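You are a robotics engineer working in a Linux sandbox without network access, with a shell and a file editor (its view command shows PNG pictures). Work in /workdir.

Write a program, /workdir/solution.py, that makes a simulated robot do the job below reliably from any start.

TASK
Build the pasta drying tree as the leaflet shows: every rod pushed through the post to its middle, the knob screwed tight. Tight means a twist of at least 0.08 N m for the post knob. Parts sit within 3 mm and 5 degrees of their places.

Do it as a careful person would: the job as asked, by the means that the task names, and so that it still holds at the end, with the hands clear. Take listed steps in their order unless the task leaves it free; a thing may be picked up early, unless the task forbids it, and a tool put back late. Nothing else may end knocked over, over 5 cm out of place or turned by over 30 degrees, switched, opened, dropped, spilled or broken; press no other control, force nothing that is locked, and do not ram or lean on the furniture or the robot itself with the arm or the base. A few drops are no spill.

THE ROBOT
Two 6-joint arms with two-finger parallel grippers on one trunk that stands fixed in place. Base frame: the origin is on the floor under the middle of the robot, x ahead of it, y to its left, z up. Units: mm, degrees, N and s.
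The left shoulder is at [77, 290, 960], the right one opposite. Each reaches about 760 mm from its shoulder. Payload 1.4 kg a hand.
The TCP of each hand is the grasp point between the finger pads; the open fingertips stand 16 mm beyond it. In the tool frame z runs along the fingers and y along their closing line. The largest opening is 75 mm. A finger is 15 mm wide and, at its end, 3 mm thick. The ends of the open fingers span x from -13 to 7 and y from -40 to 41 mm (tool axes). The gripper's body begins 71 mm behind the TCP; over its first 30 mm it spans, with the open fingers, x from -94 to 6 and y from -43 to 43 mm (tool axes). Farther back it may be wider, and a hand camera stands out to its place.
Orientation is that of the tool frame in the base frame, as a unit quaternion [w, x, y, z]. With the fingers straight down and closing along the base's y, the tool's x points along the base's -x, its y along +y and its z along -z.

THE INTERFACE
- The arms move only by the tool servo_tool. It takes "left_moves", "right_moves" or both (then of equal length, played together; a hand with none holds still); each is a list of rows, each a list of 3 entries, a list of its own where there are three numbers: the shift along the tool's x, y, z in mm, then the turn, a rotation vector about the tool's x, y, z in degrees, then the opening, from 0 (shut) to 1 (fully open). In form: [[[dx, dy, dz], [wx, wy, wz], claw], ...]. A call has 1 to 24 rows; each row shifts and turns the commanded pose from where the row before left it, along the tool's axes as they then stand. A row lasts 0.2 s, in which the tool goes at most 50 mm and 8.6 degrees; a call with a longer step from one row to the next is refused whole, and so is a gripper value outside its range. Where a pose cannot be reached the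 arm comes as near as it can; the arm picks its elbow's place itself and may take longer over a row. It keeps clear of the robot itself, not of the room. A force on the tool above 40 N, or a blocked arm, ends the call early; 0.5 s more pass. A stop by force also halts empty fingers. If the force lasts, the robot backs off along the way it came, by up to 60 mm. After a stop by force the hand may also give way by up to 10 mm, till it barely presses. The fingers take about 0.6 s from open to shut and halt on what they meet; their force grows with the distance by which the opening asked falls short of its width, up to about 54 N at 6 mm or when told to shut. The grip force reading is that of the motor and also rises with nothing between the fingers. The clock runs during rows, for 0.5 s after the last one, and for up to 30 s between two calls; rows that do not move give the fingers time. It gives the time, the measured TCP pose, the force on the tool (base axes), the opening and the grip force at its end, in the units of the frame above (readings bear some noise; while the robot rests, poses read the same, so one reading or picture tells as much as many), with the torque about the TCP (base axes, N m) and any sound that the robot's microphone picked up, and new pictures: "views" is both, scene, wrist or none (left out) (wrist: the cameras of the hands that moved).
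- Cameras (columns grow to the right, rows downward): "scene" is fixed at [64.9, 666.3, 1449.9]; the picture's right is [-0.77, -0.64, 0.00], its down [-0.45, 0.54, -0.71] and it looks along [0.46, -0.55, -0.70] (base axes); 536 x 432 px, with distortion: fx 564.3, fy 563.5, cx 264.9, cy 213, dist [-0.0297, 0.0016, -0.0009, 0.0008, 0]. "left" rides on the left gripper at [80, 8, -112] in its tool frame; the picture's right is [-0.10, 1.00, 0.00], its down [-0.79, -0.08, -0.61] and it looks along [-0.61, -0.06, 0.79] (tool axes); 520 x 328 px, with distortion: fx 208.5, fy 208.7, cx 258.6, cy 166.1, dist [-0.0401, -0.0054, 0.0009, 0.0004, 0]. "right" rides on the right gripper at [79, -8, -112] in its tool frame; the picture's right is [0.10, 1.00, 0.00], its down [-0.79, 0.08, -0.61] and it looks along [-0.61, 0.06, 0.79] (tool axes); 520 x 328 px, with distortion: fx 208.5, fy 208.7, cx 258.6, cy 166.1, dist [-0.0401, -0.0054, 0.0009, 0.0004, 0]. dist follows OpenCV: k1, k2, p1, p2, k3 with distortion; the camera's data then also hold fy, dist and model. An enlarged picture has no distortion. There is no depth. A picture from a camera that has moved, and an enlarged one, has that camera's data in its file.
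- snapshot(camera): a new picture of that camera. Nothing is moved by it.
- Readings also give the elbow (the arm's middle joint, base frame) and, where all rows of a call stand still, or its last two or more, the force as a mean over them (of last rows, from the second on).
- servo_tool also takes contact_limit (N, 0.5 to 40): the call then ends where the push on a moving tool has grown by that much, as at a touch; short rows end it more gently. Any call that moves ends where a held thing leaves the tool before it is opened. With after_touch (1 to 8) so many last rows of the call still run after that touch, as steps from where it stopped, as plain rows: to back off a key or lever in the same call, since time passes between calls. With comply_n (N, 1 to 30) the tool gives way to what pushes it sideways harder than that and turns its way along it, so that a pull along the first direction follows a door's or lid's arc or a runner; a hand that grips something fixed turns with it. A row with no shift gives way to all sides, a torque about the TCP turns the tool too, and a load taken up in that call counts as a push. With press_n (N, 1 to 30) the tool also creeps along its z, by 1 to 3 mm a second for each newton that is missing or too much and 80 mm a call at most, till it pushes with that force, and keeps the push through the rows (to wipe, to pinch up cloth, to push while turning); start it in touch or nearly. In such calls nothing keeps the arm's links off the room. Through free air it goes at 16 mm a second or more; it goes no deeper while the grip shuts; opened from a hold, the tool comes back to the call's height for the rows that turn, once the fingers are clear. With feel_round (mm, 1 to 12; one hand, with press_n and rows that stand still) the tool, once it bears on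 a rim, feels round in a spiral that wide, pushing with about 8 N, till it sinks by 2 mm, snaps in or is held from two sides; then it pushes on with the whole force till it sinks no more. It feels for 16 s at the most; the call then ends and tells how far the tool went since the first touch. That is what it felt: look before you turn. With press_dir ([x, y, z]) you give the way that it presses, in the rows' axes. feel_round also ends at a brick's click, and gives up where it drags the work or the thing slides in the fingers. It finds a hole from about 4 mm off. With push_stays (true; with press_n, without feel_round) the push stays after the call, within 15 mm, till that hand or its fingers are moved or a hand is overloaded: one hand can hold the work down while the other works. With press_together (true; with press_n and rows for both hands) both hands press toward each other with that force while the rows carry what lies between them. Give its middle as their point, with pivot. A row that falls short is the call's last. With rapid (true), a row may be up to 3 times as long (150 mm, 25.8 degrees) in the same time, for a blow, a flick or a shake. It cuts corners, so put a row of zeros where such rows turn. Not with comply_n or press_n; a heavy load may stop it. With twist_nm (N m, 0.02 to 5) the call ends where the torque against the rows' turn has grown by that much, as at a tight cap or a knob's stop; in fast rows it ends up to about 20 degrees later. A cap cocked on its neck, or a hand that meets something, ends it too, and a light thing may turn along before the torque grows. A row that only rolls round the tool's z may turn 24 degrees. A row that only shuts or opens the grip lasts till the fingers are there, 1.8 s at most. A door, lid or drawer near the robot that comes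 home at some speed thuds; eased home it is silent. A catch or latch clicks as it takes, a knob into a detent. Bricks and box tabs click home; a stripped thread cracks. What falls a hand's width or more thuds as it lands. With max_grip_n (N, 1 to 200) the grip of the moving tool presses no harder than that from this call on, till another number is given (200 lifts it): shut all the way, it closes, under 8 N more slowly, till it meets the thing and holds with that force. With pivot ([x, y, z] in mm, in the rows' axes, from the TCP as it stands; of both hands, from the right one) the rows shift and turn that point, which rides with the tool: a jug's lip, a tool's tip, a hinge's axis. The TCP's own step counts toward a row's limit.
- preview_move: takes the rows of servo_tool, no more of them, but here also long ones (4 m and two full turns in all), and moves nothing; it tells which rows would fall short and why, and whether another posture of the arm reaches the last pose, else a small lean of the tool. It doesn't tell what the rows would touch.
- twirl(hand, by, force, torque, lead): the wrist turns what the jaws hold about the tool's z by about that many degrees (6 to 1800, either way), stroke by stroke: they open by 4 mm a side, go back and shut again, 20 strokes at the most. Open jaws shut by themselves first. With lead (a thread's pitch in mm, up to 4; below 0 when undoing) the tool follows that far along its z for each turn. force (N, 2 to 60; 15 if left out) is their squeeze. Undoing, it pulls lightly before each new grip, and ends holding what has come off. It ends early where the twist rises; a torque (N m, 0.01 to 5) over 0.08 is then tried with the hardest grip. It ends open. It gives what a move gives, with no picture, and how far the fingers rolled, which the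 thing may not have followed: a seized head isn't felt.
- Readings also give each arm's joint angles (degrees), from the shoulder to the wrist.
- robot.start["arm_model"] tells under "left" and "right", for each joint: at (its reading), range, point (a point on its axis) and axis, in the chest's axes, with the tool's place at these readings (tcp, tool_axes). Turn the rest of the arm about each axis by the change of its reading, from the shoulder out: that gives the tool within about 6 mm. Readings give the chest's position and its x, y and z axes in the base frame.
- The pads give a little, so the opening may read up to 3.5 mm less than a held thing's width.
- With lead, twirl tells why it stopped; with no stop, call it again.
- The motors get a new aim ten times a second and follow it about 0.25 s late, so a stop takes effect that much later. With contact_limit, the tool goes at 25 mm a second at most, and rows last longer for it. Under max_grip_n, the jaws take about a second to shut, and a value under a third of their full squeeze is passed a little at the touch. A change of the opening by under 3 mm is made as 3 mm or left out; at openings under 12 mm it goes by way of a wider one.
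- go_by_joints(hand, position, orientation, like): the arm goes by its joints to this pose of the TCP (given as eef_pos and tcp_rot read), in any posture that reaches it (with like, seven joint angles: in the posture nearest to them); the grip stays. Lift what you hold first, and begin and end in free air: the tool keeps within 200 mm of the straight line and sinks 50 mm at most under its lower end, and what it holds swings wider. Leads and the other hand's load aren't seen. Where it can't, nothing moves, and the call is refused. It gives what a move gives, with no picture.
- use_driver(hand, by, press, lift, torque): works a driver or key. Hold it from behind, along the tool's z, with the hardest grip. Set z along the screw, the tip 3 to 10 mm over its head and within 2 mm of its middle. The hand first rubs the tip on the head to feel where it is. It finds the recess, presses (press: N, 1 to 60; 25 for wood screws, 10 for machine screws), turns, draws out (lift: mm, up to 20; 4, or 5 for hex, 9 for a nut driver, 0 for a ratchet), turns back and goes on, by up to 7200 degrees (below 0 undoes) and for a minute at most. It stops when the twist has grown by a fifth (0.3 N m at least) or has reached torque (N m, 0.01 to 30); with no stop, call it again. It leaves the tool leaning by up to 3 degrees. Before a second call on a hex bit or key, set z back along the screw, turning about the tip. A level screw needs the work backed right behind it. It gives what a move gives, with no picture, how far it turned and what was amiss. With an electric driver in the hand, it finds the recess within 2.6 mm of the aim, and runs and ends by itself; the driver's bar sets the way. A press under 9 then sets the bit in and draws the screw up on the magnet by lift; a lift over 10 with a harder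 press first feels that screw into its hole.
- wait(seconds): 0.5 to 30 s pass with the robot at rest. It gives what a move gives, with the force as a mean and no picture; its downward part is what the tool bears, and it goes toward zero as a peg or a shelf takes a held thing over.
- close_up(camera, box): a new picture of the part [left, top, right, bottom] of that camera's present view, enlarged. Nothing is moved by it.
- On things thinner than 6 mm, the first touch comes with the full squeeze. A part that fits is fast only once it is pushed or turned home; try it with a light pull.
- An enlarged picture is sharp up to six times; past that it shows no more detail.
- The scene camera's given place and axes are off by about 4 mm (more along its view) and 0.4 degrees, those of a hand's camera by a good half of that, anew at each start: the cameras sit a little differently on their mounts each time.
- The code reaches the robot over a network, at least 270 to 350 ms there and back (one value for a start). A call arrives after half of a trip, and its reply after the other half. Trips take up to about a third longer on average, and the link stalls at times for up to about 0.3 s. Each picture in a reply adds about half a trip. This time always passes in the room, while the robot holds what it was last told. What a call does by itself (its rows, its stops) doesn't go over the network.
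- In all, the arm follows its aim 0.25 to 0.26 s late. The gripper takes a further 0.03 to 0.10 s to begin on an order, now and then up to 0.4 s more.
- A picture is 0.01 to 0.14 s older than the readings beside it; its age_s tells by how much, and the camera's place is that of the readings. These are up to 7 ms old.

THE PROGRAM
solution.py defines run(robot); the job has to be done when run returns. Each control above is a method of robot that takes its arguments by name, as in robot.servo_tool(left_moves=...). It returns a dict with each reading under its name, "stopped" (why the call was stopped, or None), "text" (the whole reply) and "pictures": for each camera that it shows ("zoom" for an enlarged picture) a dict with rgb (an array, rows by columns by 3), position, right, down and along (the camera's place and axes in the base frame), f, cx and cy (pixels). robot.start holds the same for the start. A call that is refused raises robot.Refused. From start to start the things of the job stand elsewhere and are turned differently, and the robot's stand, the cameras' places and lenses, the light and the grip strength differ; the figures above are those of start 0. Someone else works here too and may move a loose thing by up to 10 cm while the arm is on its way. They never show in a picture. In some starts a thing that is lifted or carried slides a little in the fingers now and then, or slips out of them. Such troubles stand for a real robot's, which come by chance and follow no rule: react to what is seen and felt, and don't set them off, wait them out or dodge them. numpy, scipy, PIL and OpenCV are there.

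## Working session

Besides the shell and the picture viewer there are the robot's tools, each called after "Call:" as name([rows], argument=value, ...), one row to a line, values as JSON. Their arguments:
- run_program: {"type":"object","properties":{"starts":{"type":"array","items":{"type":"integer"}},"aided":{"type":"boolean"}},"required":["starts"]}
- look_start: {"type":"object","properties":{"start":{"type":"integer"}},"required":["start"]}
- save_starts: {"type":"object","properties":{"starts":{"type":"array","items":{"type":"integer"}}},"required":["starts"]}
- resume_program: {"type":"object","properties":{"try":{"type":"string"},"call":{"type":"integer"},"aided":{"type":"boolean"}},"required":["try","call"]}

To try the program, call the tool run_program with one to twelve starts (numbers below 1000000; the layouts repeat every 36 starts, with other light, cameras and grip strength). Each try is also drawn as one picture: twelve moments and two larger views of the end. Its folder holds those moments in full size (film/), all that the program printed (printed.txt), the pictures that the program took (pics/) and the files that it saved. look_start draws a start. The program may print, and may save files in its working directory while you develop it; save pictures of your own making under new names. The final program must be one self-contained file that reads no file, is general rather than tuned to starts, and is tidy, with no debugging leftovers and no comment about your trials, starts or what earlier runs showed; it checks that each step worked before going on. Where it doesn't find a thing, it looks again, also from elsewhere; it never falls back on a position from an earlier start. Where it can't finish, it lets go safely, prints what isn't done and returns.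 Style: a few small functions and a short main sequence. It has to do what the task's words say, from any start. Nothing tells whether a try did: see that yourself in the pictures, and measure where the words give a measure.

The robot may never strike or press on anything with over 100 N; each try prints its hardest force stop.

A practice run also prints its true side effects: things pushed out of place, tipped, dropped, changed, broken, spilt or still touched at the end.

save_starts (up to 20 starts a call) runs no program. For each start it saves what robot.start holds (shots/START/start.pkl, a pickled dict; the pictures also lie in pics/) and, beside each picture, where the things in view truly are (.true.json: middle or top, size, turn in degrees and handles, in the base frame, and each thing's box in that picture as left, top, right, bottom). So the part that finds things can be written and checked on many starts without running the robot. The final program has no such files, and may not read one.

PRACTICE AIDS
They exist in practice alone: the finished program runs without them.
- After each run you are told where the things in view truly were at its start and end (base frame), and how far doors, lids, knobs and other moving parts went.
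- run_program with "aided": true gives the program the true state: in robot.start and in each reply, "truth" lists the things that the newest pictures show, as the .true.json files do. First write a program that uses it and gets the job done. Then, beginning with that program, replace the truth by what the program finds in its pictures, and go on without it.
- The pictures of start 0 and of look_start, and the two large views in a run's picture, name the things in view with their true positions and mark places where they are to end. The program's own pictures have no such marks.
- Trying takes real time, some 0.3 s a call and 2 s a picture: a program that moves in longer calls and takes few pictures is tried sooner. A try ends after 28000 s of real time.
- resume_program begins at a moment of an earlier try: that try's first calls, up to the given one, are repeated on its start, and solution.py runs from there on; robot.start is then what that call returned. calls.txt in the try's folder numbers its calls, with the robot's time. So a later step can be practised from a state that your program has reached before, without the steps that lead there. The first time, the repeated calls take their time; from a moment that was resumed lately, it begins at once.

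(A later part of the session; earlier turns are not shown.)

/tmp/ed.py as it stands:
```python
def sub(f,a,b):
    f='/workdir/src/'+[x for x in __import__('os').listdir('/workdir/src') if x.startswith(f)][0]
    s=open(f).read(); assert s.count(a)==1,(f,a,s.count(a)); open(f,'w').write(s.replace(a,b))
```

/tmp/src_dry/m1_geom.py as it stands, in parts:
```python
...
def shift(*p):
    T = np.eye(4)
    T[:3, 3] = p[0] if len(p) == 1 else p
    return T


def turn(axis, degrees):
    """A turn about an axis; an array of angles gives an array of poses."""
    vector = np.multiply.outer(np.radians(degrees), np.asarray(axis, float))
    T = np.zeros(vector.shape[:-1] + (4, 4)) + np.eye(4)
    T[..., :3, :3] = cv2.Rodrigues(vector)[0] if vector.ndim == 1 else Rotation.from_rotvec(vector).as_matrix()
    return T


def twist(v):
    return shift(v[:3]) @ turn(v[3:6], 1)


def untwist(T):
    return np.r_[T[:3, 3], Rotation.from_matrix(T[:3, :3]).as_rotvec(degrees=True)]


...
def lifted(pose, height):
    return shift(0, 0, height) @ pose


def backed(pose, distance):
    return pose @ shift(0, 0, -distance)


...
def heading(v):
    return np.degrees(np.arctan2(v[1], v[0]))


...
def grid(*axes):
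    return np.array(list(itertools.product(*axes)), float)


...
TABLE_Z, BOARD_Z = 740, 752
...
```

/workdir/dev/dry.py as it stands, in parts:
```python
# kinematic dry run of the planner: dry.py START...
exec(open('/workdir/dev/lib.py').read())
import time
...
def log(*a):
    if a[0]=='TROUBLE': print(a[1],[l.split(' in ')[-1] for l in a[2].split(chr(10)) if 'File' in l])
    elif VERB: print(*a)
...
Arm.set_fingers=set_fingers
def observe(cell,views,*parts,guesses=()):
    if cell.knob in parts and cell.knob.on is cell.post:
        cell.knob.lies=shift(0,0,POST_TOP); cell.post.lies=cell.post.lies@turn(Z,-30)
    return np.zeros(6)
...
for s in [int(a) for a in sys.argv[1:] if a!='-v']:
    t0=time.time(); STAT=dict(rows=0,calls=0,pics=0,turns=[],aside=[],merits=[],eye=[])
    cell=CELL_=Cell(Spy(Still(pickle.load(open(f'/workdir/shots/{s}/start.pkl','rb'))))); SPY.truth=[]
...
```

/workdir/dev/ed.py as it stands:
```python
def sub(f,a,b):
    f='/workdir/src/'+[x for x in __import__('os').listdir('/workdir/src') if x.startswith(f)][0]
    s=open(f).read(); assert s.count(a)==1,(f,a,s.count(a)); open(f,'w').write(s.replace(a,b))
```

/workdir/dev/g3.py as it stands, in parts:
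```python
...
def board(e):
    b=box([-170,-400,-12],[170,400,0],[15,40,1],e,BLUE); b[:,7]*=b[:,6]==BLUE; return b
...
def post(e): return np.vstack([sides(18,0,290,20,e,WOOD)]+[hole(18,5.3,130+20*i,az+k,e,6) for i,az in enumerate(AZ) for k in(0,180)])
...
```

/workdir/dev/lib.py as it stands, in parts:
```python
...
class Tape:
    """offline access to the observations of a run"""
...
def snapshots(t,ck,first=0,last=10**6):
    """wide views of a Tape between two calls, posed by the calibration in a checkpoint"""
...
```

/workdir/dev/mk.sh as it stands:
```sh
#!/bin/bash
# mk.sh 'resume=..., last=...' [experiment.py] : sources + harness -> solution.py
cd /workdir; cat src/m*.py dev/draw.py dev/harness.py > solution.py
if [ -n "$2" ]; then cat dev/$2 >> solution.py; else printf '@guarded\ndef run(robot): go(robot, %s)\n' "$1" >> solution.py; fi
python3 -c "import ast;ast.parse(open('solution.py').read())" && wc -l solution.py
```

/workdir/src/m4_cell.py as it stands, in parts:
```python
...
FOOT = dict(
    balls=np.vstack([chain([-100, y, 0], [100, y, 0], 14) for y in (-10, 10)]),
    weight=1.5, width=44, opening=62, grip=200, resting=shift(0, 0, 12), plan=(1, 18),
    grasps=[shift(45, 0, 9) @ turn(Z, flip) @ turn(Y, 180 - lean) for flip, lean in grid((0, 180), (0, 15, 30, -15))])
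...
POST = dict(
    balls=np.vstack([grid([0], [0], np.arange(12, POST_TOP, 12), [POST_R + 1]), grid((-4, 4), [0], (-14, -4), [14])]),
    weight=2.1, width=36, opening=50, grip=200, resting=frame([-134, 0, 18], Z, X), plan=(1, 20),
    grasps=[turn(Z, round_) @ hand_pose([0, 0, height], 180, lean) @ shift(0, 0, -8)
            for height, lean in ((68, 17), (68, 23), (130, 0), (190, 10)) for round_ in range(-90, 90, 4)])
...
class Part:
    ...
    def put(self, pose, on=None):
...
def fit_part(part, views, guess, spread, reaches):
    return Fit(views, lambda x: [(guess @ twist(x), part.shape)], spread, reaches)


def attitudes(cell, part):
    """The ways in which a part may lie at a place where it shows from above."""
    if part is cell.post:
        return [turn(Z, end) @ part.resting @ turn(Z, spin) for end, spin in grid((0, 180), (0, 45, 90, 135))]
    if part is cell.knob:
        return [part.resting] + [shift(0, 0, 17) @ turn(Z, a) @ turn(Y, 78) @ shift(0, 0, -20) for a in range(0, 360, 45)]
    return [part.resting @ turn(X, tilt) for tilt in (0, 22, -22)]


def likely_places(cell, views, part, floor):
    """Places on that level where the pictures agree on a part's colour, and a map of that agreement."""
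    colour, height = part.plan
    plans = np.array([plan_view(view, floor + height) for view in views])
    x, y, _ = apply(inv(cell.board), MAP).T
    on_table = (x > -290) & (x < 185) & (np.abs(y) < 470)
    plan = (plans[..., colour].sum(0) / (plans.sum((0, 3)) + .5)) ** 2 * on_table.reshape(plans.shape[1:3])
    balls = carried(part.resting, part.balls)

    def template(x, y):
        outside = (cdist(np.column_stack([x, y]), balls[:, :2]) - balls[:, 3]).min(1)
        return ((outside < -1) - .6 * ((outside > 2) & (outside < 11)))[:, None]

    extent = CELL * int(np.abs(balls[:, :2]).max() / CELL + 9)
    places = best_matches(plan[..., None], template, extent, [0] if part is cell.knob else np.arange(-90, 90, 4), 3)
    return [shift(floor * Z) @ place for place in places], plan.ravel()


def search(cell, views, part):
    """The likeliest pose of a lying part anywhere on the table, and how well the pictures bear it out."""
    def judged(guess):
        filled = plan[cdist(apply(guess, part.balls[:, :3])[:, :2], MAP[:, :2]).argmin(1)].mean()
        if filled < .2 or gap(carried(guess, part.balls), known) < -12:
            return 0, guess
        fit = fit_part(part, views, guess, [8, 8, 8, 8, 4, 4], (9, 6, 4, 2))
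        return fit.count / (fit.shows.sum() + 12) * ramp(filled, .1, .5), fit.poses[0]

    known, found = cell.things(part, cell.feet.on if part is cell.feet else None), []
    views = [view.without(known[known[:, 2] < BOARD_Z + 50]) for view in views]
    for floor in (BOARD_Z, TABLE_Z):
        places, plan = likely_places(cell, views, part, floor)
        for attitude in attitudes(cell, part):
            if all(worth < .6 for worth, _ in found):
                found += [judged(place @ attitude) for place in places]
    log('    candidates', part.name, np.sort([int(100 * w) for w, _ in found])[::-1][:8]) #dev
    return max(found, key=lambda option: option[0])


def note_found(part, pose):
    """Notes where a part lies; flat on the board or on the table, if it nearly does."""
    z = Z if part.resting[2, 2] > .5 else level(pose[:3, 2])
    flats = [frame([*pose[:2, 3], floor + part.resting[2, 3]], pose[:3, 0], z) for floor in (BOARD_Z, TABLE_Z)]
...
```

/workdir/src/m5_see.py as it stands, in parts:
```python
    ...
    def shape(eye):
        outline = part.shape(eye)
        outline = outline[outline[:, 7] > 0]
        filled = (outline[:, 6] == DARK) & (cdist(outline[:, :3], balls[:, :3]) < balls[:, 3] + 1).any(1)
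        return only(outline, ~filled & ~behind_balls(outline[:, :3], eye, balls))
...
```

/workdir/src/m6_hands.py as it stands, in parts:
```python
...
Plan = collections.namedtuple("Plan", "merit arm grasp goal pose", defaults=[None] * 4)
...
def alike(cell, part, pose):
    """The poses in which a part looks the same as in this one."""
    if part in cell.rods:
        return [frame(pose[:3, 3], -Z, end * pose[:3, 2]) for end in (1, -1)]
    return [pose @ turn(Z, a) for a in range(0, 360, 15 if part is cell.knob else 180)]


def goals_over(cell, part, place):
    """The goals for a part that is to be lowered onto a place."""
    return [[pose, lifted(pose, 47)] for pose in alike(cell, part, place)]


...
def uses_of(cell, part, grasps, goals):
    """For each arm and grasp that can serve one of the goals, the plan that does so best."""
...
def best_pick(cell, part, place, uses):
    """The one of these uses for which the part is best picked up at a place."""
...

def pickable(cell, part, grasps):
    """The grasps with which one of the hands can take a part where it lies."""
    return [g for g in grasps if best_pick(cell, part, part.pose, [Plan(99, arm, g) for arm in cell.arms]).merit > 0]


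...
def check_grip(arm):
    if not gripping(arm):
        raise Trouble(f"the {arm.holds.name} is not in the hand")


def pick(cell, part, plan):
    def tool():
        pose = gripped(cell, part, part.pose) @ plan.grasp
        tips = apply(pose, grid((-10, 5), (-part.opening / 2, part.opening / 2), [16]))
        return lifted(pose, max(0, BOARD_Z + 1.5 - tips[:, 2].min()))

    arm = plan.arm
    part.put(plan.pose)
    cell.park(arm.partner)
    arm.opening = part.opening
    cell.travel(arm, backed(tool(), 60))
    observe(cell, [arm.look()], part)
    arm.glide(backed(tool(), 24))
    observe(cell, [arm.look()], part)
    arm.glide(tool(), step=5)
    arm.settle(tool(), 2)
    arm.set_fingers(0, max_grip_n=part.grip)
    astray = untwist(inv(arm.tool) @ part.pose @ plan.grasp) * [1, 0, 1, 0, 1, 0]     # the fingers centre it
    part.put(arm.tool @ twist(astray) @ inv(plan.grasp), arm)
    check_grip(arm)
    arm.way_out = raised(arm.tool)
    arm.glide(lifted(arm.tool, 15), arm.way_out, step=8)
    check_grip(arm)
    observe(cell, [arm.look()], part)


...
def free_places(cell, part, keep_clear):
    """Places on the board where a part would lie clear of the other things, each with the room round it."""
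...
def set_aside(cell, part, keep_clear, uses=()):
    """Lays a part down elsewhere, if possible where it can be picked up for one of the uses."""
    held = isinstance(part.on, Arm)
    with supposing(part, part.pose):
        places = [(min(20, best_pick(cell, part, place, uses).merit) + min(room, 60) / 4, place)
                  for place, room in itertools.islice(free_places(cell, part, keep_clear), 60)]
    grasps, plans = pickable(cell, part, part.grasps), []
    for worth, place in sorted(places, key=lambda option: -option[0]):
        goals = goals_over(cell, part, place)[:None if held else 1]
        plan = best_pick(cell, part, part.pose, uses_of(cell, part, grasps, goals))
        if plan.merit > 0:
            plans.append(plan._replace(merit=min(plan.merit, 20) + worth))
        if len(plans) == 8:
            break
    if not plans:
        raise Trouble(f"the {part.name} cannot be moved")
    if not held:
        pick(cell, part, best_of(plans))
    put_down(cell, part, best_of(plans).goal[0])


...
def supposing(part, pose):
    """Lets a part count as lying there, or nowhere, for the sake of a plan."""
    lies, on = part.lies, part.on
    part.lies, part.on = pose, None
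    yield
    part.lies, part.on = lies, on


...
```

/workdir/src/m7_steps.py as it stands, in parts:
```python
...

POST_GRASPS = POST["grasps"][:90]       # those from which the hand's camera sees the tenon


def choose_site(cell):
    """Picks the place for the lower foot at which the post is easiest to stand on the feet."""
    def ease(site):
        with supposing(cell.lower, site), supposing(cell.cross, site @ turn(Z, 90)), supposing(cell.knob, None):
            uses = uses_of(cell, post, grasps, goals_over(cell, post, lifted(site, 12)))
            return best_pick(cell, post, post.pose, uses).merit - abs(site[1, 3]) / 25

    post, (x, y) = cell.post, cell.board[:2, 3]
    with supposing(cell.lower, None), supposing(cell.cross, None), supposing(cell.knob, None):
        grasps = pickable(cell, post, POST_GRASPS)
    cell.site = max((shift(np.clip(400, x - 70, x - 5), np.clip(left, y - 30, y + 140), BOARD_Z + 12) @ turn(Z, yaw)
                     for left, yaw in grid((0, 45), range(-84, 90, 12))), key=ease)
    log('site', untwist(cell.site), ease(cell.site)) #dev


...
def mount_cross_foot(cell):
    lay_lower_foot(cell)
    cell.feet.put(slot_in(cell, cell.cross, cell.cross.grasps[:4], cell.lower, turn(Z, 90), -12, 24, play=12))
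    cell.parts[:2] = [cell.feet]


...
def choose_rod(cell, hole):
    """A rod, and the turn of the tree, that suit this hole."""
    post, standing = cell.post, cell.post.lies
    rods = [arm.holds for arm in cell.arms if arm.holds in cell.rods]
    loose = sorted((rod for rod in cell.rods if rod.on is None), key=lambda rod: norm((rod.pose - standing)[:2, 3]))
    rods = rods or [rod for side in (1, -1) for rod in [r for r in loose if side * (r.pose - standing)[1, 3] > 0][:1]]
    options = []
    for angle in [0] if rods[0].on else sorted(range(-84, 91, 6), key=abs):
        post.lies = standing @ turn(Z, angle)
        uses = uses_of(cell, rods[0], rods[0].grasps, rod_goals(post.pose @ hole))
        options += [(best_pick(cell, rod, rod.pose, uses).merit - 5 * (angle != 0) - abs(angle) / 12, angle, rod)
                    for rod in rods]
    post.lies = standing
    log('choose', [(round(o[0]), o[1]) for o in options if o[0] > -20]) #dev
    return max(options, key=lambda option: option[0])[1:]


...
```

```bash
cd /workdir; python3 - <<'E'
exec(open('dev/ed.py').read())
sub('m6','''def pickable(cell, part, grasps):
    """The grasps with which one of the hands can take a part where it lies."""
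    return [g for g in grasps if best_pick(cell, part, part.pose, [Plan(99, arm, g) for arm in cell.arms]).merit > 0]
''','''def pickable(cell, part, grasps, arms):
    """The grasps with which one of these arms can take a part where it lies."""
    return [g for g in grasps if best_pick(cell, part, part.pose, [Plan(99, arm, g) for arm in arms]).merit > 0]


def prospect(cell, part, uses):
    """How well a part can be put to one of the uses; below zero if it has to be laid anew for that."""
    merit = best_pick(cell, part, part.pose, uses).merit
    if merit > 0:
        return merit
    arms = [arm for arm in cell.arms if pickable(cell, part, part.grasps, [arm])]
    return max((min(use.merit, 20) - (25 if use.arm in arms else 60) for use in uses), default=-99)
''')
sub('m6','''    grasps, plans = pickable(cell, part, part.grasps), []''','''    grasps, plans = pickable(cell, part, part.grasps, cell.arms), []''')
sub('m6','''    with supposing(part, part.pose):
        places = [(min(20, best_pick(cell, part, place, uses).merit) + min(room, 60) / 4, place)
                  for place, room in itertools.islice(free_places(cell, part, keep_clear), 60)]
''','''    with supposing(part, part.pose):
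        places = [(min(20, best_pick(cell, part, place, uses).merit) + min(room, 60) / 4, place)
                  for place, room in itertools.islice(free_places(cell, part, keep_clear), 60 if len(uses) > 20 else 300)]
''')
sub('m6','''    part.put(arm.tool @ twist(astray) @ inv(plan.grasp), arm)
    check_grip(arm)
''','''    part.put(arm.tool @ twist(astray) @ inv(plan.grasp), arm)
    if not part.width < arm.width < part.width + 7:     # a foot on an edge is set level only as it comes free
        check_grip(arm)
''')
sub('m7','''POST_GRASPS = POST["grasps"][:90]       # those from which the hand's camera sees the tenon
''','''CROSS_GRASPS = FOOT["grasps"][:4]       # those from which the hand's camera sees the notch
POST_GRASPS = POST["grasps"][:90]       # those from which it sees the tenon
''')
sub('m7','''    """Picks the place for the lower foot at which the post is easiest to stand on the feet."""
    def ease(site):
        with supposing(cell.lower, site), supposing(cell.cross, site @ turn(Z, 90)), supposing(cell.knob, None):
            uses = uses_of(cell, post, grasps, goals_over(cell, post, lifted(site, 12)))
            return best_pick(cell, post, post.pose, uses).merit - abs(site[1, 3]) / 25

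    post, (x, y) = cell.post, cell.board[:2, 3]
    with supposing(cell.lower, None), supposing(cell.cross, None), supposing(cell.knob, None):
        grasps = pickable(cell, post, POST_GRASPS)
    cell.site = max((shift(np.clip(400, x - 70, x - 5), np.clip(left, y - 30, y + 140), BOARD_Z + 12) @ turn(Z, yaw)
                     for left, yaw in grid((0, 45), range(-84, 90, 12))), key=ease)
    log('site', untwist(cell.site), ease(cell.site)) #dev
''','''    """Picks the place for the lower foot to which the feet and the post are easiest to bring."""
    def way_to(part, grasps, place):
        return prospect(cell, part, uses_of(cell, part, grasps, goals_over(cell, part, place)))

    def ease(site):
        with supposing(cross, None):
            merits = [way_to(lower, lower.grasps, site)]
        with supposing(lower, site):
            merits.append(way_to(cross, CROSS_GRASPS, site @ turn(Z, 90)))
            with supposing(cross, site @ turn(Z, 90)):
                merit = way_to(post, post_grasps, lifted(site, 12))
        ease.last = merit, merits #dev
        return merit + np.minimum(merits, 15).sum() / 3 - abs(site[1, 3]) / 25

    lower, cross, post, (x, y) = cell.lower, cell.cross, cell.post, cell.board[:2, 3]
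    sites = [shift(np.clip(400, x - 70, x - 5), np.clip(left, y - 30, y + 140), BOARD_Z + 12) @ turn(Z, yaw)
             for left, yaw in grid((0, 45), range(-84, 90, 12))]
    with supposing(cell.knob, None):
        with supposing(lower, None), supposing(cross, None):
            post_grasps = pickable(cell, post, POST_GRASPS, cell.arms)
        cell.site = max(sites, key=ease)
        log('site', untwist(cell.site), ease(cell.site), np.round(ease.last[0]), np.round(ease.last[1])) #dev
''')
sub('m7','cell.cross.grasps[:4]','CROSS_GRASPS')
sub('m7','''    loose = sorted((rod for rod in cell.rods if rod.on is None), key=lambda rod: norm((rod.pose - standing)[:2, 3]))
    rods = rods or [rod for side in (1, -1) for rod in [r for r in loose if side * (r.pose - standing)[1, 3] > 0][:1]]
''','''    loose = sorted((rod for rod in cell.rods if rod.on is None), key=lambda rod: (
        not pickable(cell, rod, rod.grasps, cell.arms), norm((rod.pose - standing)[:2, 3])))
    rods = rods or [rod for side in (1, -1) for rod in [r for r in loose if side * (r.pose - standing)[1, 3] > 0][:2]]
''')
sub('m7','''        options += [(best_pick(cell, rod, rod.pose, uses).merit - 5 * (angle != 0) - abs(angle) / 12, angle, rod)
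                    for rod in rods]
''','''        options += [(prospect(cell, rod, uses) - 5 * (angle != 0) - abs(angle) / 12, angle, rod) for rod in rods]
''')
sub('m4','''    on_table = (x > -290) & (x < 185) & (np.abs(y) < 470)
    plan = (plans[..., colour].sum(0) / (plans.sum((0, 3)) + .5)) ** 2 * on_table.reshape(plans.shape[1:3])
''','''    back, front, side = (168, -160, 396) if part in cell.rods else (185, -290, 470)    # the table is as pale as a rod
    within = (x > front) & (x < back) & (np.abs(y) < side)
    plan = (plans[..., colour].sum(0) / (plans.sum((0, 3)) + .5)) ** 2 * within.reshape(plans.shape[1:3])
''')
sub('m4','''    log('    candidates', part.name, np.sort([int(100 * w) for w, _ in found])[::-1][:8]) #dev
    return max(found, key=lambda option: option[0])
''','''    log('    candidates', part.name, np.sort([int(100 * w) for w, _ in found])[::-1][:8]) #dev
    worth, pose = max(found, key=lambda option: option[0])
    if part in cell.rods:
        fits = [fit_part(part, views, backed(pose, d), [3, 3, 8, 2, 2, 1], (6, 4, 2)) for d in range(-80, 81, 8)]
        pose = max(fits, key=lambda fit: fit.score).poses[0]
    return worth, pose
''')
sub('m4','''    return [part.resting @ turn(X, tilt) for tilt in (0, 22, -22)]
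''','''    if part in cell.rods:
        return [part.resting] + [shift(0, 0, 12) @ turn(Y, tilt) @ part.resting for tilt in (0, 6, -6)]
    return [part.resting @ turn(X, tilt) for tilt in (0, 22, -22)]
''')
E
cat > /tmp/t2.py <<'E'
exec(open('/workdir/dev/lib.py').read())
t=Tape(35,12); c,views=snapshots(t,7,405,419)
rod=[r for r in c.rods if r.on is None and abs(r.pose[1,3]+247)<8][0]; rod.put(None)
c.post.lies=c.post.lies@turn(Z,34)
for vs in (views[:2],views):
    w,p=search(c,vs,rod); print(w,p[:3,3],heading(p[:3,2]),p[2,2])
E
python3 /tmp/t2.py; sed -i 's/^def observe(cell,views,\*parts,guesses=()):/def observe(cell,views,*parts,guesses=()):\n    if cell.knob.on is cell.post and cell.post in parts and len(views)==1 and DOWN and any(a.opening==0 for a in cell.arms): cell.post.lies=cell.post.lies@turn(Z,-10)/; s/cell.knob.lies=shift(0,0,POST_TOP); cell.post.lies=cell.post.lies@turn(Z,-30)/cell.knob.lies=shift(0,0,POST_TOP); DOWN.append(1)/; s/t0=time.time(); STAT/DOWN=[]; t0=time.time(); STAT/' dev/dry.py; (python3 dev/dry.py 15 3 0 2 4 6 8 10 12 14 > /tmp/d1.txt 2>&1 &); timeout 560 python3 dev/dry.py 1 5 7 9 11 13 16 17 18 19 > /tmp/d2.txt 2>&1; cat /tmp/d1.txt /tmp/d2.txt | cut -c1-220
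```

```text
[375]     candidates rod [62 58 54 54 38 38 38 38]
0.6266634172505445 [ 425.7 -205.8  757.6] -21.90161924039768 0.030669514455788104
[375]     candidates rod [64 53 45 43 43 42 42 41]
0.6427480916030535 [ 425.1 -205.1  755.3] -21.803256385739353 0.006041675703364876
15 [529.  14.] [459.   0.  12.] 59 s 12 36 42 | knob | l29 l32 r31 l32 r27 l27 r31 l30 r30 r25 r19 l18 | 249/18 238/1 178/2 189/13 211/18 190/4 201/6 207/10 226/4 312/97 250/3 218/5 183/2 207/5 230/3 |
3 [521.  73.] [451.  43.  72.] 57 s -18 78 |  | r29 l29 l28 l28 r31 l20 l31 r18 r31 r22 r15 r7 | 278/12 254/4 158/16 190/4 216/40 187/3 163/30 182/7 188/2 216/20 220/2 210/7 148/9 245/1 248/2 |
0 [484.  43.] [414.  13.  72.] 66 s -54 | knob | r29 l29 l24 l24 r31 r19 l30 r20 l27 r30 r29 l21 | 252/16 233/5 188/4 205/0 199/3 207/4 163/30 164/7 204/1 207/2 233/1 196/2 159/4 240/3 217/0 |
2 [434.  11.] [400.   0.  72.] 63 s -12 12 36 -18 66 | knob | r29 l29 l27 l22 r28 r18 l29 r25 l30 r32 r29 l22 | 227/21 233/7 188/4 205/0 194/5 187/3 177/17 209/3 182/4 232/2 252/2 216/2 156/5 216/3 240/3 |
4 [484. -18.] [414.   0. -36.] 63 s -30 | cross foot | l29 l14 r30 r27 l23 r20 r23 r27 l28 r19 l14 r19 | 280/12 204/0 175/6 190/5 189/3 145/27 192/3 244/5 177/2 301/61 212/4 211/7 197/5 223/3 196/8 |
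6 [389.  11.] [384.   0.  84.] 65 s -30 -6 36 18 -24 72 | knob | l29 l29 l22 l27 r32 r30 l32 r15 l32 r32 r28 r22 | 227/18 245/5 139/5 190/3 199/3 207/3 189/10 209/3 182/3 203/11 258/3 216/2 216/1 225/4 227/5 |
8 [486. -23.] [416.   0. -36.] 60 s -30 | knob | l29 l14 r30 r27 l24 r20 r23 r27 l28 r19 l15 r20 | 280/12 204/0 185/6 185/8 189/3 145/27 192/3 235/4 182/1 301/61 212/4 211/7 197/5 223/3 196/8 |
10 [372.  40.] [367.  10.  84.] 75 s -30 -6 36 24 -30 48 | knob | l26 l29 l21 l27 r32 r28 l32 r29 l32 r32 r14 l22 | 288/4 219/1 199/0 205/0 199/3 191/4 175/9 209/3 182/3 232/8 235/3 210/7 156/5 237/2 227/5 |
1 [334.  14.] [329.   0.  72.] 80 s -18 -6 36 18 -24 54 | knob knob | r26 l26 l20 l30 r32 r32 l32 r28 l32 r31 r17 l22 | 304/31 221/10 178/2 205/0 181/9 191/4 177/18 191/4 182/3 183/6 252/7 210/7 190/2 215/3 267/12 |
5 [432.  -9.] [400.   0.  72.] 63 s -18 18 36 -18 66 |  | l29 l29 l25 l22 r26 r17 l26 r25 l30 r32 r29 r21 | 272/20 207/18 226/7 161/6 191/9 187/3 175/9 234/1 182/4 194/10 286/1 216/2 148/9 216/3 223/4 |
7 [ 373. -114.] [368.   0.  24.] 69 s 18 -30 -6 6 48 -66 | knob cross foot | r26 r29 r16 l32 r32 l23 r32 l32 r24 r27 r26 r22 | 312/16 208/19 161/3 193/9 196/1 194/2 222/2 187/9 204/1 205/2 253/2 229/3 219/2 245/5 240/3 |
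9 [430. -14.] [400.   0. -48.] 65 s -30 -12 66 | knob | l29 l18 l21 r25 l25 r30 l25 r27 l30 r32 r29 l22 | 226/18 237/9 193/4 199/7 190/6 206/6 141/10 209/3 182/4 194/10 252/2 216/2 156/5 216/3 229/3 |
11 [432. -24.] [400.   0.  60.] 61 s 12 36 -18 66 | cross foot | r29 l29 l22 l22 r20 r18 l28 r25 l30 r32 r29 r21 | 234/1 219/2 143/5 205/0 194/5 187/3 175/9 209/3 182/4 194/10 218/13 216/2 216/1 216/3 248/1 |
13 [474. -13.] [404.   0.  60.] 56 s -42 | knob | r29 l29 l26 l22 r30 l20 l31 r20 r31 r30 r28 r21 | 234/1 219/2 175/8 205/0 216/36 194/3 206/33 200/1 204/1 174/6 233/1 210/7 216/1 223/3 217/3 |
16 [326. -81.] [321.   0.  36.] 82 s 12 36 18 -24 60 | knob | r29 l26 l10 l32 r32 r32 l32 r27 l32 r32 r20 r22 | 288/10 169/28 174/7 205/0 195/6 191/4 251/2 234/0 182/3 204/2 220/2 216/2 216/1 215/3 254/5 |
17 [437. -53.] [400.   0.  60.] 61 s 12 36 -12 54 | cross foot | r29 r28 l26 l22 r29 r18 l30 r25 l30 r30 r30 r21 | 239/10 219/2 143/5 205/0 194/5 187/3 177/17 209/3 195/2 232/2 260/6 216/2 214/1 225/4 227/5 |
```

```bash
cd /workdir; cat /tmp/d1.txt | tail -n 2 | cut -c1-150; pkill -f dry.py; dev/mk.sh ''
```

```text
8 [486. -23.] [416.   0. -36.] 60 s -30 | knob | l29 l14 r30 r27 l24 r20 r23 r27 l28 r19 l15 r20 | 280/12 204/0 185/6 185/8 189/3 145/27 192/3 235/4 1
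10 [372.  40.] [367.  10.  84.] 75 s -30 -6 36 24 -30 48 | knob | l26 l29 l21 l27 r32 r28 l32 r29 l32 r32 r14 l22 | 288/4 219/1 199/0 205/0 199/3 191/
2217 solution.py
```

Call:
run_program(starts=[0,2,5,6,8,9,10,11,12,13,14,15], aided=true)

```text
start 0: the program ran to its end; ended at 2665 s after 1530 calls; force stops 0; side effects: none; picture: runs/038_start0/film.png
truly, at the start (base frame, mm): lower foot middle [411.0, 28.0, 764.0], turned 4.0 degrees; cross foot middle [450.0, 241.0, 764.0], turned 10.0 degrees; drilled post middle [622.0, 46.0, 774.0], turned -138.0 degrees; drying rod middle [488.0, 398.0, 765.0], turned -1.0 degrees; drying rod middle [487.0, 358.0, 765.0], turned -1.0 degrees; drying rod middle [487.0, 318.0, 765.0], turned -1.0 degrees; drying rod middle [482.0, -152.0, 765.0], turned -1.0 degrees; drying rod middle [481.0, -192.0, 765.0], turned -1.0 degrees; drying rod middle [481.0, -232.0, 765.0], turned -1.0 degrees; drying rod middle [480.0, -272.0, 765.0], turned -1.0 degrees; drying rod middle [480.0, -312.0, 765.0], turned -1.0 degrees; post knob middle [397.0, -80.0, 771.0], turned 164.0 degrees; dowel board middle [484.0, 43.0, 757.0], turned -91.0 degrees
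truly, at the end (base frame, mm): lower foot middle [407.0, 18.0, 764.0], turned -49.0 degrees; cross foot middle [407.0, 18.0, 764.0], turned -139.0 degrees; drilled post middle [407.0, 18.0, 916.0], turned -50.0 degrees; drying rod middle [407.0, 17.0, 1025.0], turned -163.0 degrees; drying rod middle [407.0, 18.0, 985.0], turned -28.0 degrees; drying rod middle [406.0, 17.0, 925.0], turned -140.0 degrees; drying rod middle [408.0, 16.0, 905.0], turned -50.0 degrees; drying rod middle [407.0, 18.0, 945.0], turned -5.0 degrees; drying rod middle [407.0, 17.0, 965.0], turned -95.0 degrees; drying rod middle [406.0, 16.0, 1005.0], turned -119.0 degrees; drying rod middle [408.0, 16.0, 1045.0], turned -72.0 degrees; post knob middle [407.0, 18.0, 1085.0], turned -133.0 degrees; dowel board middle [484.0, 43.0, 757.0], turned -91.0 degrees
the rod does not go into its hole

start 2: the program ran to its end; ended at 2420 s after 1472 calls; force stops 0; side effects: none; picture: runs/038_start2/film.png
truly, at the start (base frame, mm): lower foot middle [357.0, 51.0, 764.0], turned -123.0 degrees; cross foot middle [362.0, 211.0, 764.0], turned 175.0 degrees; drilled post middle [572.0, 18.0, 774.0], turned -136.0 degrees; drying rod middle [431.0, 366.0, 765.0], turned 1.0 degrees; drying rod middle [431.0, 326.0, 765.0], turned 1.0 degrees; drying rod middle [432.0, 286.0, 765.0], turned 1.0 degrees; drying rod middle [437.0, -184.0, 765.0], turned 1.0 degrees; drying rod middle [437.0, -224.0, 765.0], turned 1.0 degrees; drying rod middle [437.0, -264.0, 765.0], turned 1.0 degrees; drying rod middle [438.0, -304.0, 765.0], turned 1.0 degrees; drying rod middle [438.0, -344.0, 765.0], turned 1.0 degrees; post knob middle [451.0, -106.0, 771.0], turned -86.0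 degrees; dowel board middle [434.0, 11.0, 757.0], turned -89.0 degrees
truly, at the end (base frame, mm): lower foot middle [391.0, -2.0, 764.0], turned -70.0 degrees; cross foot middle [391.0, -2.0, 764.0], turned -159.0 degrees; drilled post middle [391.0, -2.0, 916.0], turned -71.0 degrees; drying rod middle [391.0, -2.0, 965.0], turned 64.0 degrees; drying rod middle [392.0, -2.0, 1005.0], turned 41.0 degrees; drying rod middle [391.0, -1.0, 905.0], turned -70.0 degrees; drying rod middle [390.0, -2.0, 925.0], turned 19.0 degrees; drying rod middle [392.0, -2.0, 945.0], turned 154.0 degrees; drying rod middle [392.0, -2.0, 985.0], turned -47.0 degrees; drying rod middle [391.0, 1.0, 1045.0], turned -92.0 degrees; drying rod middle [390.0, -2.0, 1025.0], turned -3.0 degrees; post knob middle [391.0, -2.0, 1085.0], turned -25.0 degrees; dowel board middle [434.0, 11.0, 757.0], turned -89.0 degrees

start 5: the program ran to its end; ended at 2718 s after 1551 calls; force stops 0; side effects: none; picture: runs/038_start5/film.png
truly, at the start (base frame, mm): lower foot middle [377.0, 68.0, 764.0], turned -10.0 degrees; cross foot middle [387.0, 173.0, 764.0], turned -167.0 degrees; drilled post middle [570.0, -3.0, 774.0], turned -137.0 degrees; drying rod middle [430.0, 346.0, 765.0], turned 0.0 degrees; drying rod middle [430.0, 306.0, 765.0], turned 0.0 degrees; drying rod middle [430.0, 266.0, 765.0], turned 0.0 degrees; drying rod middle [433.0, -204.0, 765.0], turned 0.0 degrees; drying rod middle [433.0, -244.0, 765.0], turned 0.0 degrees; drying rod middle [433.0, -284.0, 765.0], turned 0.0 degrees; drying rod middle [433.0, -324.0, 765.0], turned 0.0 degrees; drying rod middle [434.0, -364.0, 765.0], turned 0.0 degrees; post knob middle [288.0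, -158.0, 771.0], turned 71.0 degrees; dowel board middle [432.0, -9.0, 757.0], turned -90.0 degrees
truly, at the end (base frame, mm): lower foot middle [397.0, 3.0, 764.0], turned -66.0 degrees; cross foot middle [397.0, 3.0, 764.0], turned -156.0 degrees; drilled post middle [397.0, 3.0, 916.0], turned -66.0 degrees; drying rod middle [396.0, 3.0, 1005.0], turned 45.0 degrees; drying rod middle [397.0, 5.0, 965.0], turned 68.0 degrees; drying rod middle [397.0, 3.0, 905.0], turned -65.0 degrees; drying rod middle [398.0, 4.0, 925.0], turned 23.0 degrees; drying rod middle [399.0, 3.0, 945.0], turned 158.0 degrees; drying rod middle [397.0, 4.0, 985.0], turned -44.0 degrees; drying rod middle [397.0, 4.0, 1045.0], turned -89.0 degrees; drying rod middle [398.0, 3.0, 1025.0], turned 1.0 degrees; post knob middle [397.0, 3.0, 1085.0], turned -4.0 degrees; orange middle [131.0, 678.0, 832.0], turned -86.0 degrees; apple middle [198.0, 704.0, 827.0], turned -160.0 degrees; dowel board middle [432.0, -9.0, 757.0], turned -90.0 degrees; mandarin middle [189.0, 729.0, 878.0], turned 160.0 degrees
the board was not found
the lower foot is not where it was
the rods do not stay at their middles

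start 6: the program ran to its end; ended at 2484 s after 1498 calls; force stops 0; side effects: none; picture: runs/038_start6/film.png
truly, at the start (base frame, mm): lower foot middle [339.0, 22.0, 764.0], turned -26.0 degrees; cross foot middle [358.0, 216.0, 764.0], turned 0.0 degrees; drilled post middle [527.0, 16.0, 774.0], turned -137.0 degrees; drying rod middle [388.0, 366.0, 765.0], turned 0.0 degrees; drying rod middle [388.0, 326.0, 765.0], turned 0.0 degrees; drying rod middle [388.0, 286.0, 765.0], turned 0.0 degrees; drying rod middle [390.0, -184.0, 765.0], turned 0.0 degrees; drying rod middle [390.0, -224.0, 765.0], turned 0.0 degrees; drying rod middle [390.0, -264.0, 765.0], turned 0.0 degrees; drying rod middle [390.0, -304.0, 765.0], turned 0.0 degrees; drying rod middle [390.0, -344.0, 765.0], turned 0.0 degrees; post knob middle [444.0, -119.0, 771.0], turned -154.0 degrees; dowel board middle [389.0, 11.0, 757.0], turned -90.0 degrees; drying tree leaflet middle [721.0, 164.0, 873.0], turned -89.0 degrees
truly, at the end (base frame, mm): lower foot middle [374.0, 10.0, 764.0], turned -65.0 degrees; cross foot middle [374.0, 10.0, 764.0], turned 25.0 degrees; drilled post middle [374.0, 10.0, 916.0], turned -66.0 degrees; drying rod middle [373.0, 9.0, 1005.0], turned 46.0 degrees; drying rod middle [374.0, 9.0, 965.0], turned 67.0 degrees; drying rod middle [374.0, 9.0, 905.0], turned 112.0 degrees; drying rod middle [373.0, 9.0, 925.0], turned 24.0 degrees; drying rod middle [375.0, 9.0, 945.0], turned -21.0 degrees; drying rod middle [374.0, 9.0, 1045.0], turned -89.0 degrees; drying rod middle [374.0, 9.0, 985.0], turned -44.0 degrees; drying rod middle [373.0, 9.0, 1025.0], turned 2.0 degrees; post knob middle [374.0, 10.0, 1085.0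], turned -166.0 degrees; dowel board middle [389.0, 11.0, 757.0], turned -90.0 degrees

start 8: the program ran to its end; ended at 2352 s after 1425 calls; force stops 0; side effects: none; picture: runs/038_start8/film.png
truly, at the start (base frame, mm): lower foot middle [442.0, 53.0, 764.0], turned 167.0 degrees; cross foot middle [479.0, 181.0, 764.0], turned -180.0 degrees; drilled post middle [624.0, -18.0, 774.0], turned -137.0 degrees; drying rod middle [488.0, 332.0, 765.0], turned 0.0 degrees; drying rod middle [488.0, 292.0, 765.0], turned 0.0 degrees; drying rod middle [487.0, 252.0, 765.0], turned 0.0 degrees; drying rod middle [485.0, -218.0, 765.0], turned 0.0 degrees; drying rod middle [485.0, -258.0, 765.0], turned 0.0 degrees; drying rod middle [485.0, -298.0, 765.0], turned 0.0 degrees; drying rod middle [484.0, -338.0, 765.0], turned 0.0 degrees; drying rod middle [484.0, -378.0, 765.0], turned 0.0 degrees; post knob middle [526.0, -68.0, 771.0], turned -68.0 degrees; dowel board middle [486.0, -23.0, 757.0], turned -90.0 degrees
truly, at the end (base frame, mm): lower foot middle [413.0, 2.0, 764.0], turned 172.0 degrees; cross foot middle [413.0, 2.0, 764.0], turned 82.0 degrees; drilled post middle [413.0, 2.0, 916.0], turned -9.0 degrees; drying rod middle [413.0, 1.0, 985.0], turned 13.0 degrees; drying rod middle [413.0, 2.0, 945.0], turned -144.0 degrees; drying rod middle [413.0, 2.0, 905.0], turned -9.0 degrees; drying rod middle [414.0, 1.0, 965.0], turned -54.0 degrees; drying rod middle [413.0, 2.0, 925.0], turned 81.0 degrees; drying rod middle [413.0, 2.0, 1005.0], turned -76.0 degrees; drying rod middle [413.0, 2.0, 1045.0], turned -32.0 degrees; drying rod middle [413.0, 2.0, 1025.0], turned -122.0 degrees; post knob middle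 [413.0, 2.0, 1085.0], turned -134.0 degrees
the right arm was stopped: stopped in row 8 (right hand): the held thing left the tool; the commanded pose is now the measured one
no free way for the right arm
no free way for the right arm
no free way for the right arm

start 9: the program ran to its end; ended at 2325 s after 1363 calls; force stops 0; side effects: none; picture: runs/038_start9/film.png
truly, at the start (base frame, mm): lower foot middle [426.0, -57.0, 764.0], turned -69.0 degrees; cross foot middle [400.0, 125.0, 764.0], turned 164.0 degrees; drilled post middle [568.0, -12.0, 774.0], turned -138.0 degrees; drying rod middle [438.0, 341.0, 765.0], turned -1.0 degrees; drying rod middle [437.0, 301.0, 765.0], turned -1.0 degrees; drying rod middle [436.0, 261.0, 765.0], turned -1.0 degrees; drying rod middle [425.0, -209.0, 765.0], turned -1.0 degrees; drying rod middle [425.0, -249.0, 765.0], turned -1.0 degrees; drying rod middle [424.0, -289.0, 765.0], turned -1.0 degrees; drying rod middle [423.0, -329.0, 765.0], turned -1.0 degrees; drying rod middle [422.0, -369.0, 765.0], turned -1.0 degrees; post knob middle [315.0, -118.0, 771.0], turned -18.0 degrees; dowel board middle [430.0, -14.0, 757.0], turned -91.0 degrees
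truly, at the end (base frame, mm): lower foot middle [389.0, 6.0, 764.0], turned -62.0 degrees; cross foot middle [389.0, 6.0, 764.0], turned -152.0 degrees; drilled post middle [389.0, 6.0, 916.0], turned -63.0 degrees; drying rod middle [389.0, 6.0, 965.0], turned 72.0 degrees; drying rod middle [389.0, 6.0, 925.0], turned 26.0 degrees; drying rod middle [389.0, 6.0, 1005.0], turned 48.0 degrees; drying rod middle [389.0, 5.0, 985.0], turned -40.0 degrees; drying rod middle [389.0, 6.0, 905.0], turned -62.0 degrees; drying rod middle [388.0, 6.0, 945.0], turned -19.0 degrees; drying rod middle [388.0, 7.0, 1045.0], turned -85.0 degrees; drying rod middle [389.0, 6.0, 1025.0], turned 4.0 degrees; post knob middle [389.0, 6.0, 1085.0], turned 146.0 degrees; apple middle [198.0, 704.0, 827.0], turned -160.0 degrees; dowel board middle [430.0, -14.0, 757.0], turned -91.0 degrees
the post cannot be lined up
the post cannot be lined up

start 10: the program ran to its end; ended at 1649 s after 1033 calls; force stops 0; side effects: none; picture: runs/038_start10/film.png
truly, at the start (base frame, mm): lower foot middle [300.0, 63.0, 764.0], turned -179.0 degrees; cross foot middle [341.0, 245.0, 764.0], turned 0.0 degrees; drilled post middle [510.0, 47.0, 774.0], turned -137.0 degrees; drying rod middle [369.0, 395.0, 765.0], turned 0.0 degrees; drying rod middle [370.0, 355.0, 765.0], turned 0.0 degrees; drying rod middle [370.0, 315.0, 765.0], turned 0.0 degrees; drying rod middle [374.0, -155.0, 765.0], turned 0.0 degrees; drying rod middle [374.0, -195.0, 765.0], turned 0.0 degrees; drying rod middle [374.0, -235.0, 765.0], turned 0.0 degrees; drying rod middle [375.0, -275.0, 765.0], turned 0.0 degrees; drying rod middle [375.0, -315.0, 765.0], turned 0.0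 degrees; post knob middle [266.0, -43.0, 771.0], turned -46.0 degrees; dowel board middle [372.0, 40.0, 757.0], turned -90.0 degrees; drying tree leaflet middle [701.0, 127.0, 873.0], turned -89.0 degrees
truly, at the end (base frame, mm): lower foot middle [353.0, 8.0, 764.0], turned -53.0 degrees; cross foot middle [353.0, 8.0, 764.0], turned 37.0 degrees; drilled post middle [353.0, 8.0, 916.0], turned -51.0 degrees; drying rod middle [352.0, 7.0, 1005.0], turned 61.0 degrees; drying rod middle [353.0, 9.0, 965.0], turned 83.0 degrees; drying rod middle [353.0, 8.0, 905.0], turned 127.0 degrees; drying rod middle [374.0, -155.0, 765.0], turned 0.0 degrees; drying rod middle [351.0, 7.0, 925.0], turned 38.0 degrees; drying rod middle [351.0, 8.0, 945.0], turned -6.0 degrees; drying rod middle [352.0, 9.0, 1025.0], turned 16.0 degrees; drying rod middle [353.0, 8.0, 985.0], turned -29.0 degrees; post knob middle [229.0, 154.0, 771.0], turned -26.0 degrees; dowel board middle [372.0, 40.0, 757.0], turned -90.0 degrees
the rod cannot be moved
the rod cannot be moved
the rod cannot be moved
the rod cannot be moved
the rod cannot be moved
the rod cannot be moved
the rod cannot be moved
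the rod cannot be moved
FAILED fit rod 8

start 11: the program ran to its end; ended at 2042 s after 1186 calls; force stops 0; side effects: none; picture: runs/038_start11/film.png
truly, at the start (base frame, mm): lower foot middle [402.0, -24.0, 764.0], turned -90.0 degrees; cross foot middle [329.0, 80.0, 764.0], turned 91.0 degrees; drilled post middle [570.0, -19.0, 774.0], turned -137.0 degrees; drying rod middle [432.0, 331.0, 765.0], turned 0.0 degrees; drying rod middle [432.0, 291.0, 765.0], turned 0.0 degrees; drying rod middle [432.0, 251.0, 765.0], turned 0.0 degrees; drying rod middle [432.0, -219.0, 765.0], turned 0.0 degrees; drying rod middle [432.0, -259.0, 765.0], turned 0.0 degrees; drying rod middle [432.0, -299.0, 765.0], turned 0.0 degrees; drying rod middle [432.0, -339.0, 765.0], turned 0.0 degrees; drying rod middle [432.0, -379.0, 765.0], turned 0.0 degrees; post knob middle [462.0, -143.0, 771.0], turned -104.0 degrees; dowel board middle [432.0, -24.0, 757.0], turned -90.0 degrees
truly, at the end (base frame, mm): lower foot middle [372.0, -17.0, 764.0], turned -39.0 degrees; cross foot middle [372.0, -17.0, 764.0], turned -130.0 degrees; drilled post middle [372.0, -17.0, 916.0], turned -40.0 degrees; drying rod middle [372.0, -17.0, 1005.0], turned 72.0 degrees; drying rod middle [372.0, -17.0, 965.0], turned 95.0 degrees; drying rod middle [372.0, -17.0, 905.0], turned 142.0 degrees; drying rod middle [372.0, -17.0, 925.0], turned 50.0 degrees; drying rod middle [371.0, -18.0, 1025.0], turned 28.0 degrees; drying rod middle [373.0, -17.0, 945.0], turned 5.0 degrees; drying rod middle [373.0, -18.0, 985.0], turned -18.0 degrees; drying rod middle [372.0, -18.0, 1045.0], turned -62.0 degrees; post knob middle [484.0, -173.0, 768.0],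 turned -164.0 degrees; dowel board middle [432.0, -24.0, 757.0], turned -90.0 degrees
the post is not where it was
the knob is not in the hand
the knob is not where it was
the right arm was stopped: stopped in row 3 (right hand): the held thing left the tool; the commanded pose is now the measured one
the knob is not where it was
the knob cannot be moved
the knob cannot be moved
the knob cannot be moved
the knob cannot be moved
FAILED screw the knob tight

start 12: the program ran to its end; ended at 2852 s after 1758 calls; force stops 0; side effects: none; picture: runs/038_start12/film.png
truly, at the start (base frame, mm): lower foot middle [366.0, 8.0, 764.0], turned -37.0 degrees; cross foot middle [352.0, 193.0, 764.0], turned -1.0 degrees; drilled post middle [518.0, -9.0, 774.0], turned -138.0 degrees; drying rod middle [383.0, 343.0, 765.0], turned -1.0 degrees; drying rod middle [383.0, 303.0, 765.0], turned -1.0 degrees; drying rod middle [383.0, 263.0, 765.0], turned -1.0 degrees; drying rod middle [378.0, -207.0, 765.0], turned -1.0 degrees; drying rod middle [378.0, -247.0, 765.0], turned -1.0 degrees; drying rod middle [377.0, -287.0, 765.0], turned -1.0 degrees; drying rod middle [377.0, -327.0, 765.0], turned -1.0 degrees; drying rod middle [377.0, -367.0, 765.0], turned -1.0 degrees; post knob middle [396.0, -136.0, 771.0], turned -8.0 degrees; dowel board middle [380.0, -12.0, 757.0], turned -91.0 degrees
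truly, at the end (base frame, mm): lower foot middle [364.0, 2.0, 764.0], turned -77.0 degrees; cross foot middle [364.0, 2.0, 764.0], turned 13.0 degrees; drilled post middle [364.0, 2.0, 916.0], turned -78.0 degrees; drying rod middle [364.0, 2.0, 965.0], turned 57.0 degrees; drying rod middle [365.0, 2.0, 1005.0], turned 34.0 degrees; drying rod middle [365.0, 2.0, 905.0], turned 101.0 degrees; drying rod middle [364.0, 1.0, 925.0], turned 12.0 degrees; drying rod middle [362.0, 3.0, 945.0], turned -33.0 degrees; drying rod middle [365.0, 1.0, 985.0], turned -58.0 degrees; drying rod middle [365.0, 2.0, 1045.0], turned -101.0 degrees; drying rod middle [362.0, 2.0, 1025.0], turned -11.0 degrees; post knob middle [364.0, 2.0, 1085.0], turned -170.0 degrees; dowel board middle [380.0, -12.0, 757.0], turned -91.0 degrees
the rod is not where it was
the rod is not where it was

start 13: the program ran to its end; ended at 2245 s after 1436 calls; force stops 0; side effects: none; picture: runs/038_start13/film.png
truly, at the start (base frame, mm): lower foot middle [363.0, 0.0, 764.0], turned -97.0 degrees; cross foot middle [445.0, 174.0, 764.0], turned 170.0 degrees; drilled post middle [612.0, -9.0, 774.0], turned -137.0 degrees; drying rod middle [475.0, 342.0, 765.0], turned 0.0 degrees; drying rod middle [475.0, 302.0, 765.0], turned 0.0 degrees; drying rod middle [474.0, 262.0, 765.0], turned 0.0 degrees; drying rod middle [473.0, -208.0, 765.0], turned 0.0 degrees; drying rod middle [473.0, -248.0, 765.0], turned 0.0 degrees; drying rod middle [473.0, -288.0, 765.0], turned 0.0 degrees; drying rod middle [473.0, -328.0, 765.0], turned 0.0 degrees; drying rod middle [472.0, -368.0, 765.0], turned 0.0 degrees; post knob middle [545.0, -46.0, 771.0], turned 30.0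 degrees; dowel board middle [474.0, -13.0, 757.0], turned -90.0 degrees
truly, at the end (base frame, mm): lower foot middle [399.0, -13.0, 764.0], turned -142.0 degrees; cross foot middle [399.0, -13.0, 764.0], turned 129.0 degrees; drilled post middle [399.0, -13.0, 916.0], turned -143.0 degrees; drying rod middle [397.0, -14.0, 1045.0], turned 15.0 degrees; drying rod middle [397.0, -13.0, 965.0], turned -8.0 degrees; drying rod middle [399.0, -12.0, 905.0], turned 38.0 degrees; drying rod middle [399.0, -12.0, 945.0], turned 83.0 degrees; drying rod middle [398.0, -12.0, 925.0], turned -52.0 degrees; drying rod middle [399.0, -11.0, 985.0], turned 60.0 degrees; drying rod middle [399.0, -12.0, 1025.0], turned -75.0 degrees; drying rod middle [398.0, -12.0, 1005.0], turned -30.0 degrees; post knob middle [399.0, -13.0, 1085.0], turned 33.0 degrees

start 14: the program ran to its end; ended at 2828 s after 1607 calls; force stops 0; side effects: none; picture: runs/038_start14/film.png
truly, at the start (base frame, mm): lower foot middle [313.0, 42.0, 764.0], turned -84.0 degrees; cross foot middle [349.0, 233.0, 764.0], turned 0.0 degrees; drilled post middle [517.0, 34.0, 774.0], turned -137.0 degrees; drying rod middle [378.0, 383.0, 765.0], turned 0.0 degrees; drying rod middle [378.0, 343.0, 765.0], turned 0.0 degrees; drying rod middle [378.0, 303.0, 765.0], turned 0.0 degrees; drying rod middle [380.0, -167.0, 765.0], turned 0.0 degrees; drying rod middle [380.0, -207.0, 765.0], turned 0.0 degrees; drying rod middle [380.0, -247.0, 765.0], turned 0.0 degrees; drying rod middle [380.0, -287.0, 765.0], turned 0.0 degrees; drying rod middle [381.0, -327.0, 765.0], turned 0.0 degrees; post knob middle [441.0, -73.0, 771.0], turned -120.0 degrees; dowel board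 middle [379.0, 28.0, 757.0], turned -90.0 degrees; drying tree leaflet middle [696.0, 246.0, 873.0], turned -86.0 degrees
truly, at the end (base frame, mm): lower foot middle [353.0, 20.0, 764.0], turned -87.0 degrees; cross foot middle [353.0, 21.0, 764.0], turned 3.0 degrees; drilled post middle [353.0, 21.0, 916.0], turned -88.0 degrees; drying rod middle [354.0, 21.0, 1005.0], turned 25.0 degrees; drying rod middle [353.0, 21.0, 965.0], turned 48.0 degrees; drying rod middle [353.0, 21.0, 905.0], turned 91.0 degrees; drying rod middle [352.0, 20.0, 1045.0], turned -110.0 degrees; drying rod middle [353.0, 20.0, 925.0], turned 2.0 degrees; drying rod middle [353.0, 20.0, 945.0], turned -43.0 degrees; drying rod middle [353.0, 20.0, 985.0], turned -66.0 degrees; drying rod middle [354.0, 20.0, 1025.0], turned -21.0 degrees; post knob middle [353.0, 21.0, 1085.0], turned -24.0 degrees; dowel board middle [379.0, 29.0, 757.0], turned -90.0 degrees

start 15: the program ran to its end; ended at 425 s after 206 calls; force stops 0; side effects: none; picture: runs/038_start15/film.png
truly, at the start (base frame, mm): lower foot middle [481.0, -51.0, 764.0], turned 113.0 degrees; cross foot middle [551.0, 428.0, 760.0], turned -179.0 degrees; drilled post middle [667.0, 22.0, 774.0], turned -136.0 degrees; drying rod middle [523.0, 369.0, 765.0], turned 1.0 degrees; drying rod middle [524.0, 329.0, 765.0], turned 1.0 degrees; drying rod middle [524.0, 289.0, 765.0], turned 1.0 degrees; drying rod middle [532.0, -181.0, 765.0], turned 1.0 degrees; drying rod middle [533.0, -221.0, 765.0], turned 1.0 degrees; drying rod middle [534.0, -261.0, 765.0], turned 1.0 degrees; drying rod middle [534.0, -301.0, 765.0], turned 1.0 degrees; drying rod middle [535.0, -341.0, 765.0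], turned 1.0 degrees; post knob middle [363.0, -79.0, 771.0], turned -138.0 degrees; dowel board middle [529.0, 14.0, 757.0], turned -89.0 degrees
truly, at the end (base frame, mm): lower foot middle [458.0, 0.0, 764.0], turned -168.0 degrees; cross foot middle [544.0, 474.0, 752.0], turned -177.0 degrees; drilled post middle [667.0, 22.0, 774.0], turned -136.0 degrees; drying rod middle [523.0, 369.0, 765.0], turned 1.0 degrees; drying rod middle [524.0, 329.0, 765.0], turned 1.0 degrees; drying rod middle [524.0, 289.0, 765.0], turned 1.0 degrees; drying rod middle [532.0, -181.0, 765.0], turned 1.0 degrees; drying rod middle [533.0, -221.0, 765.0], turned 1.0 degrees; drying rod middle [534.0, -261.0, 765.0], turned 1.0 degrees; drying rod middle [534.0, -301.0, 765.0], turned 1.0 degrees; drying rod middle [535.0, -341.0, 765.0], turned 1.0 degrees; post knob middle [527.0, 200.0, 771.0], turned 148.0 degrees
the lower foot is not where it was
the cross foot is not in the hand
the cross foot is not in the hand
the cross foot cannot be moved
the cross foot cannot be moved
the cross foot cannot be moved
the cross foot cannot be moved
the cross foot cannot be moved
the cross foot cannot be moved
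FAILED mount the cross foot
```

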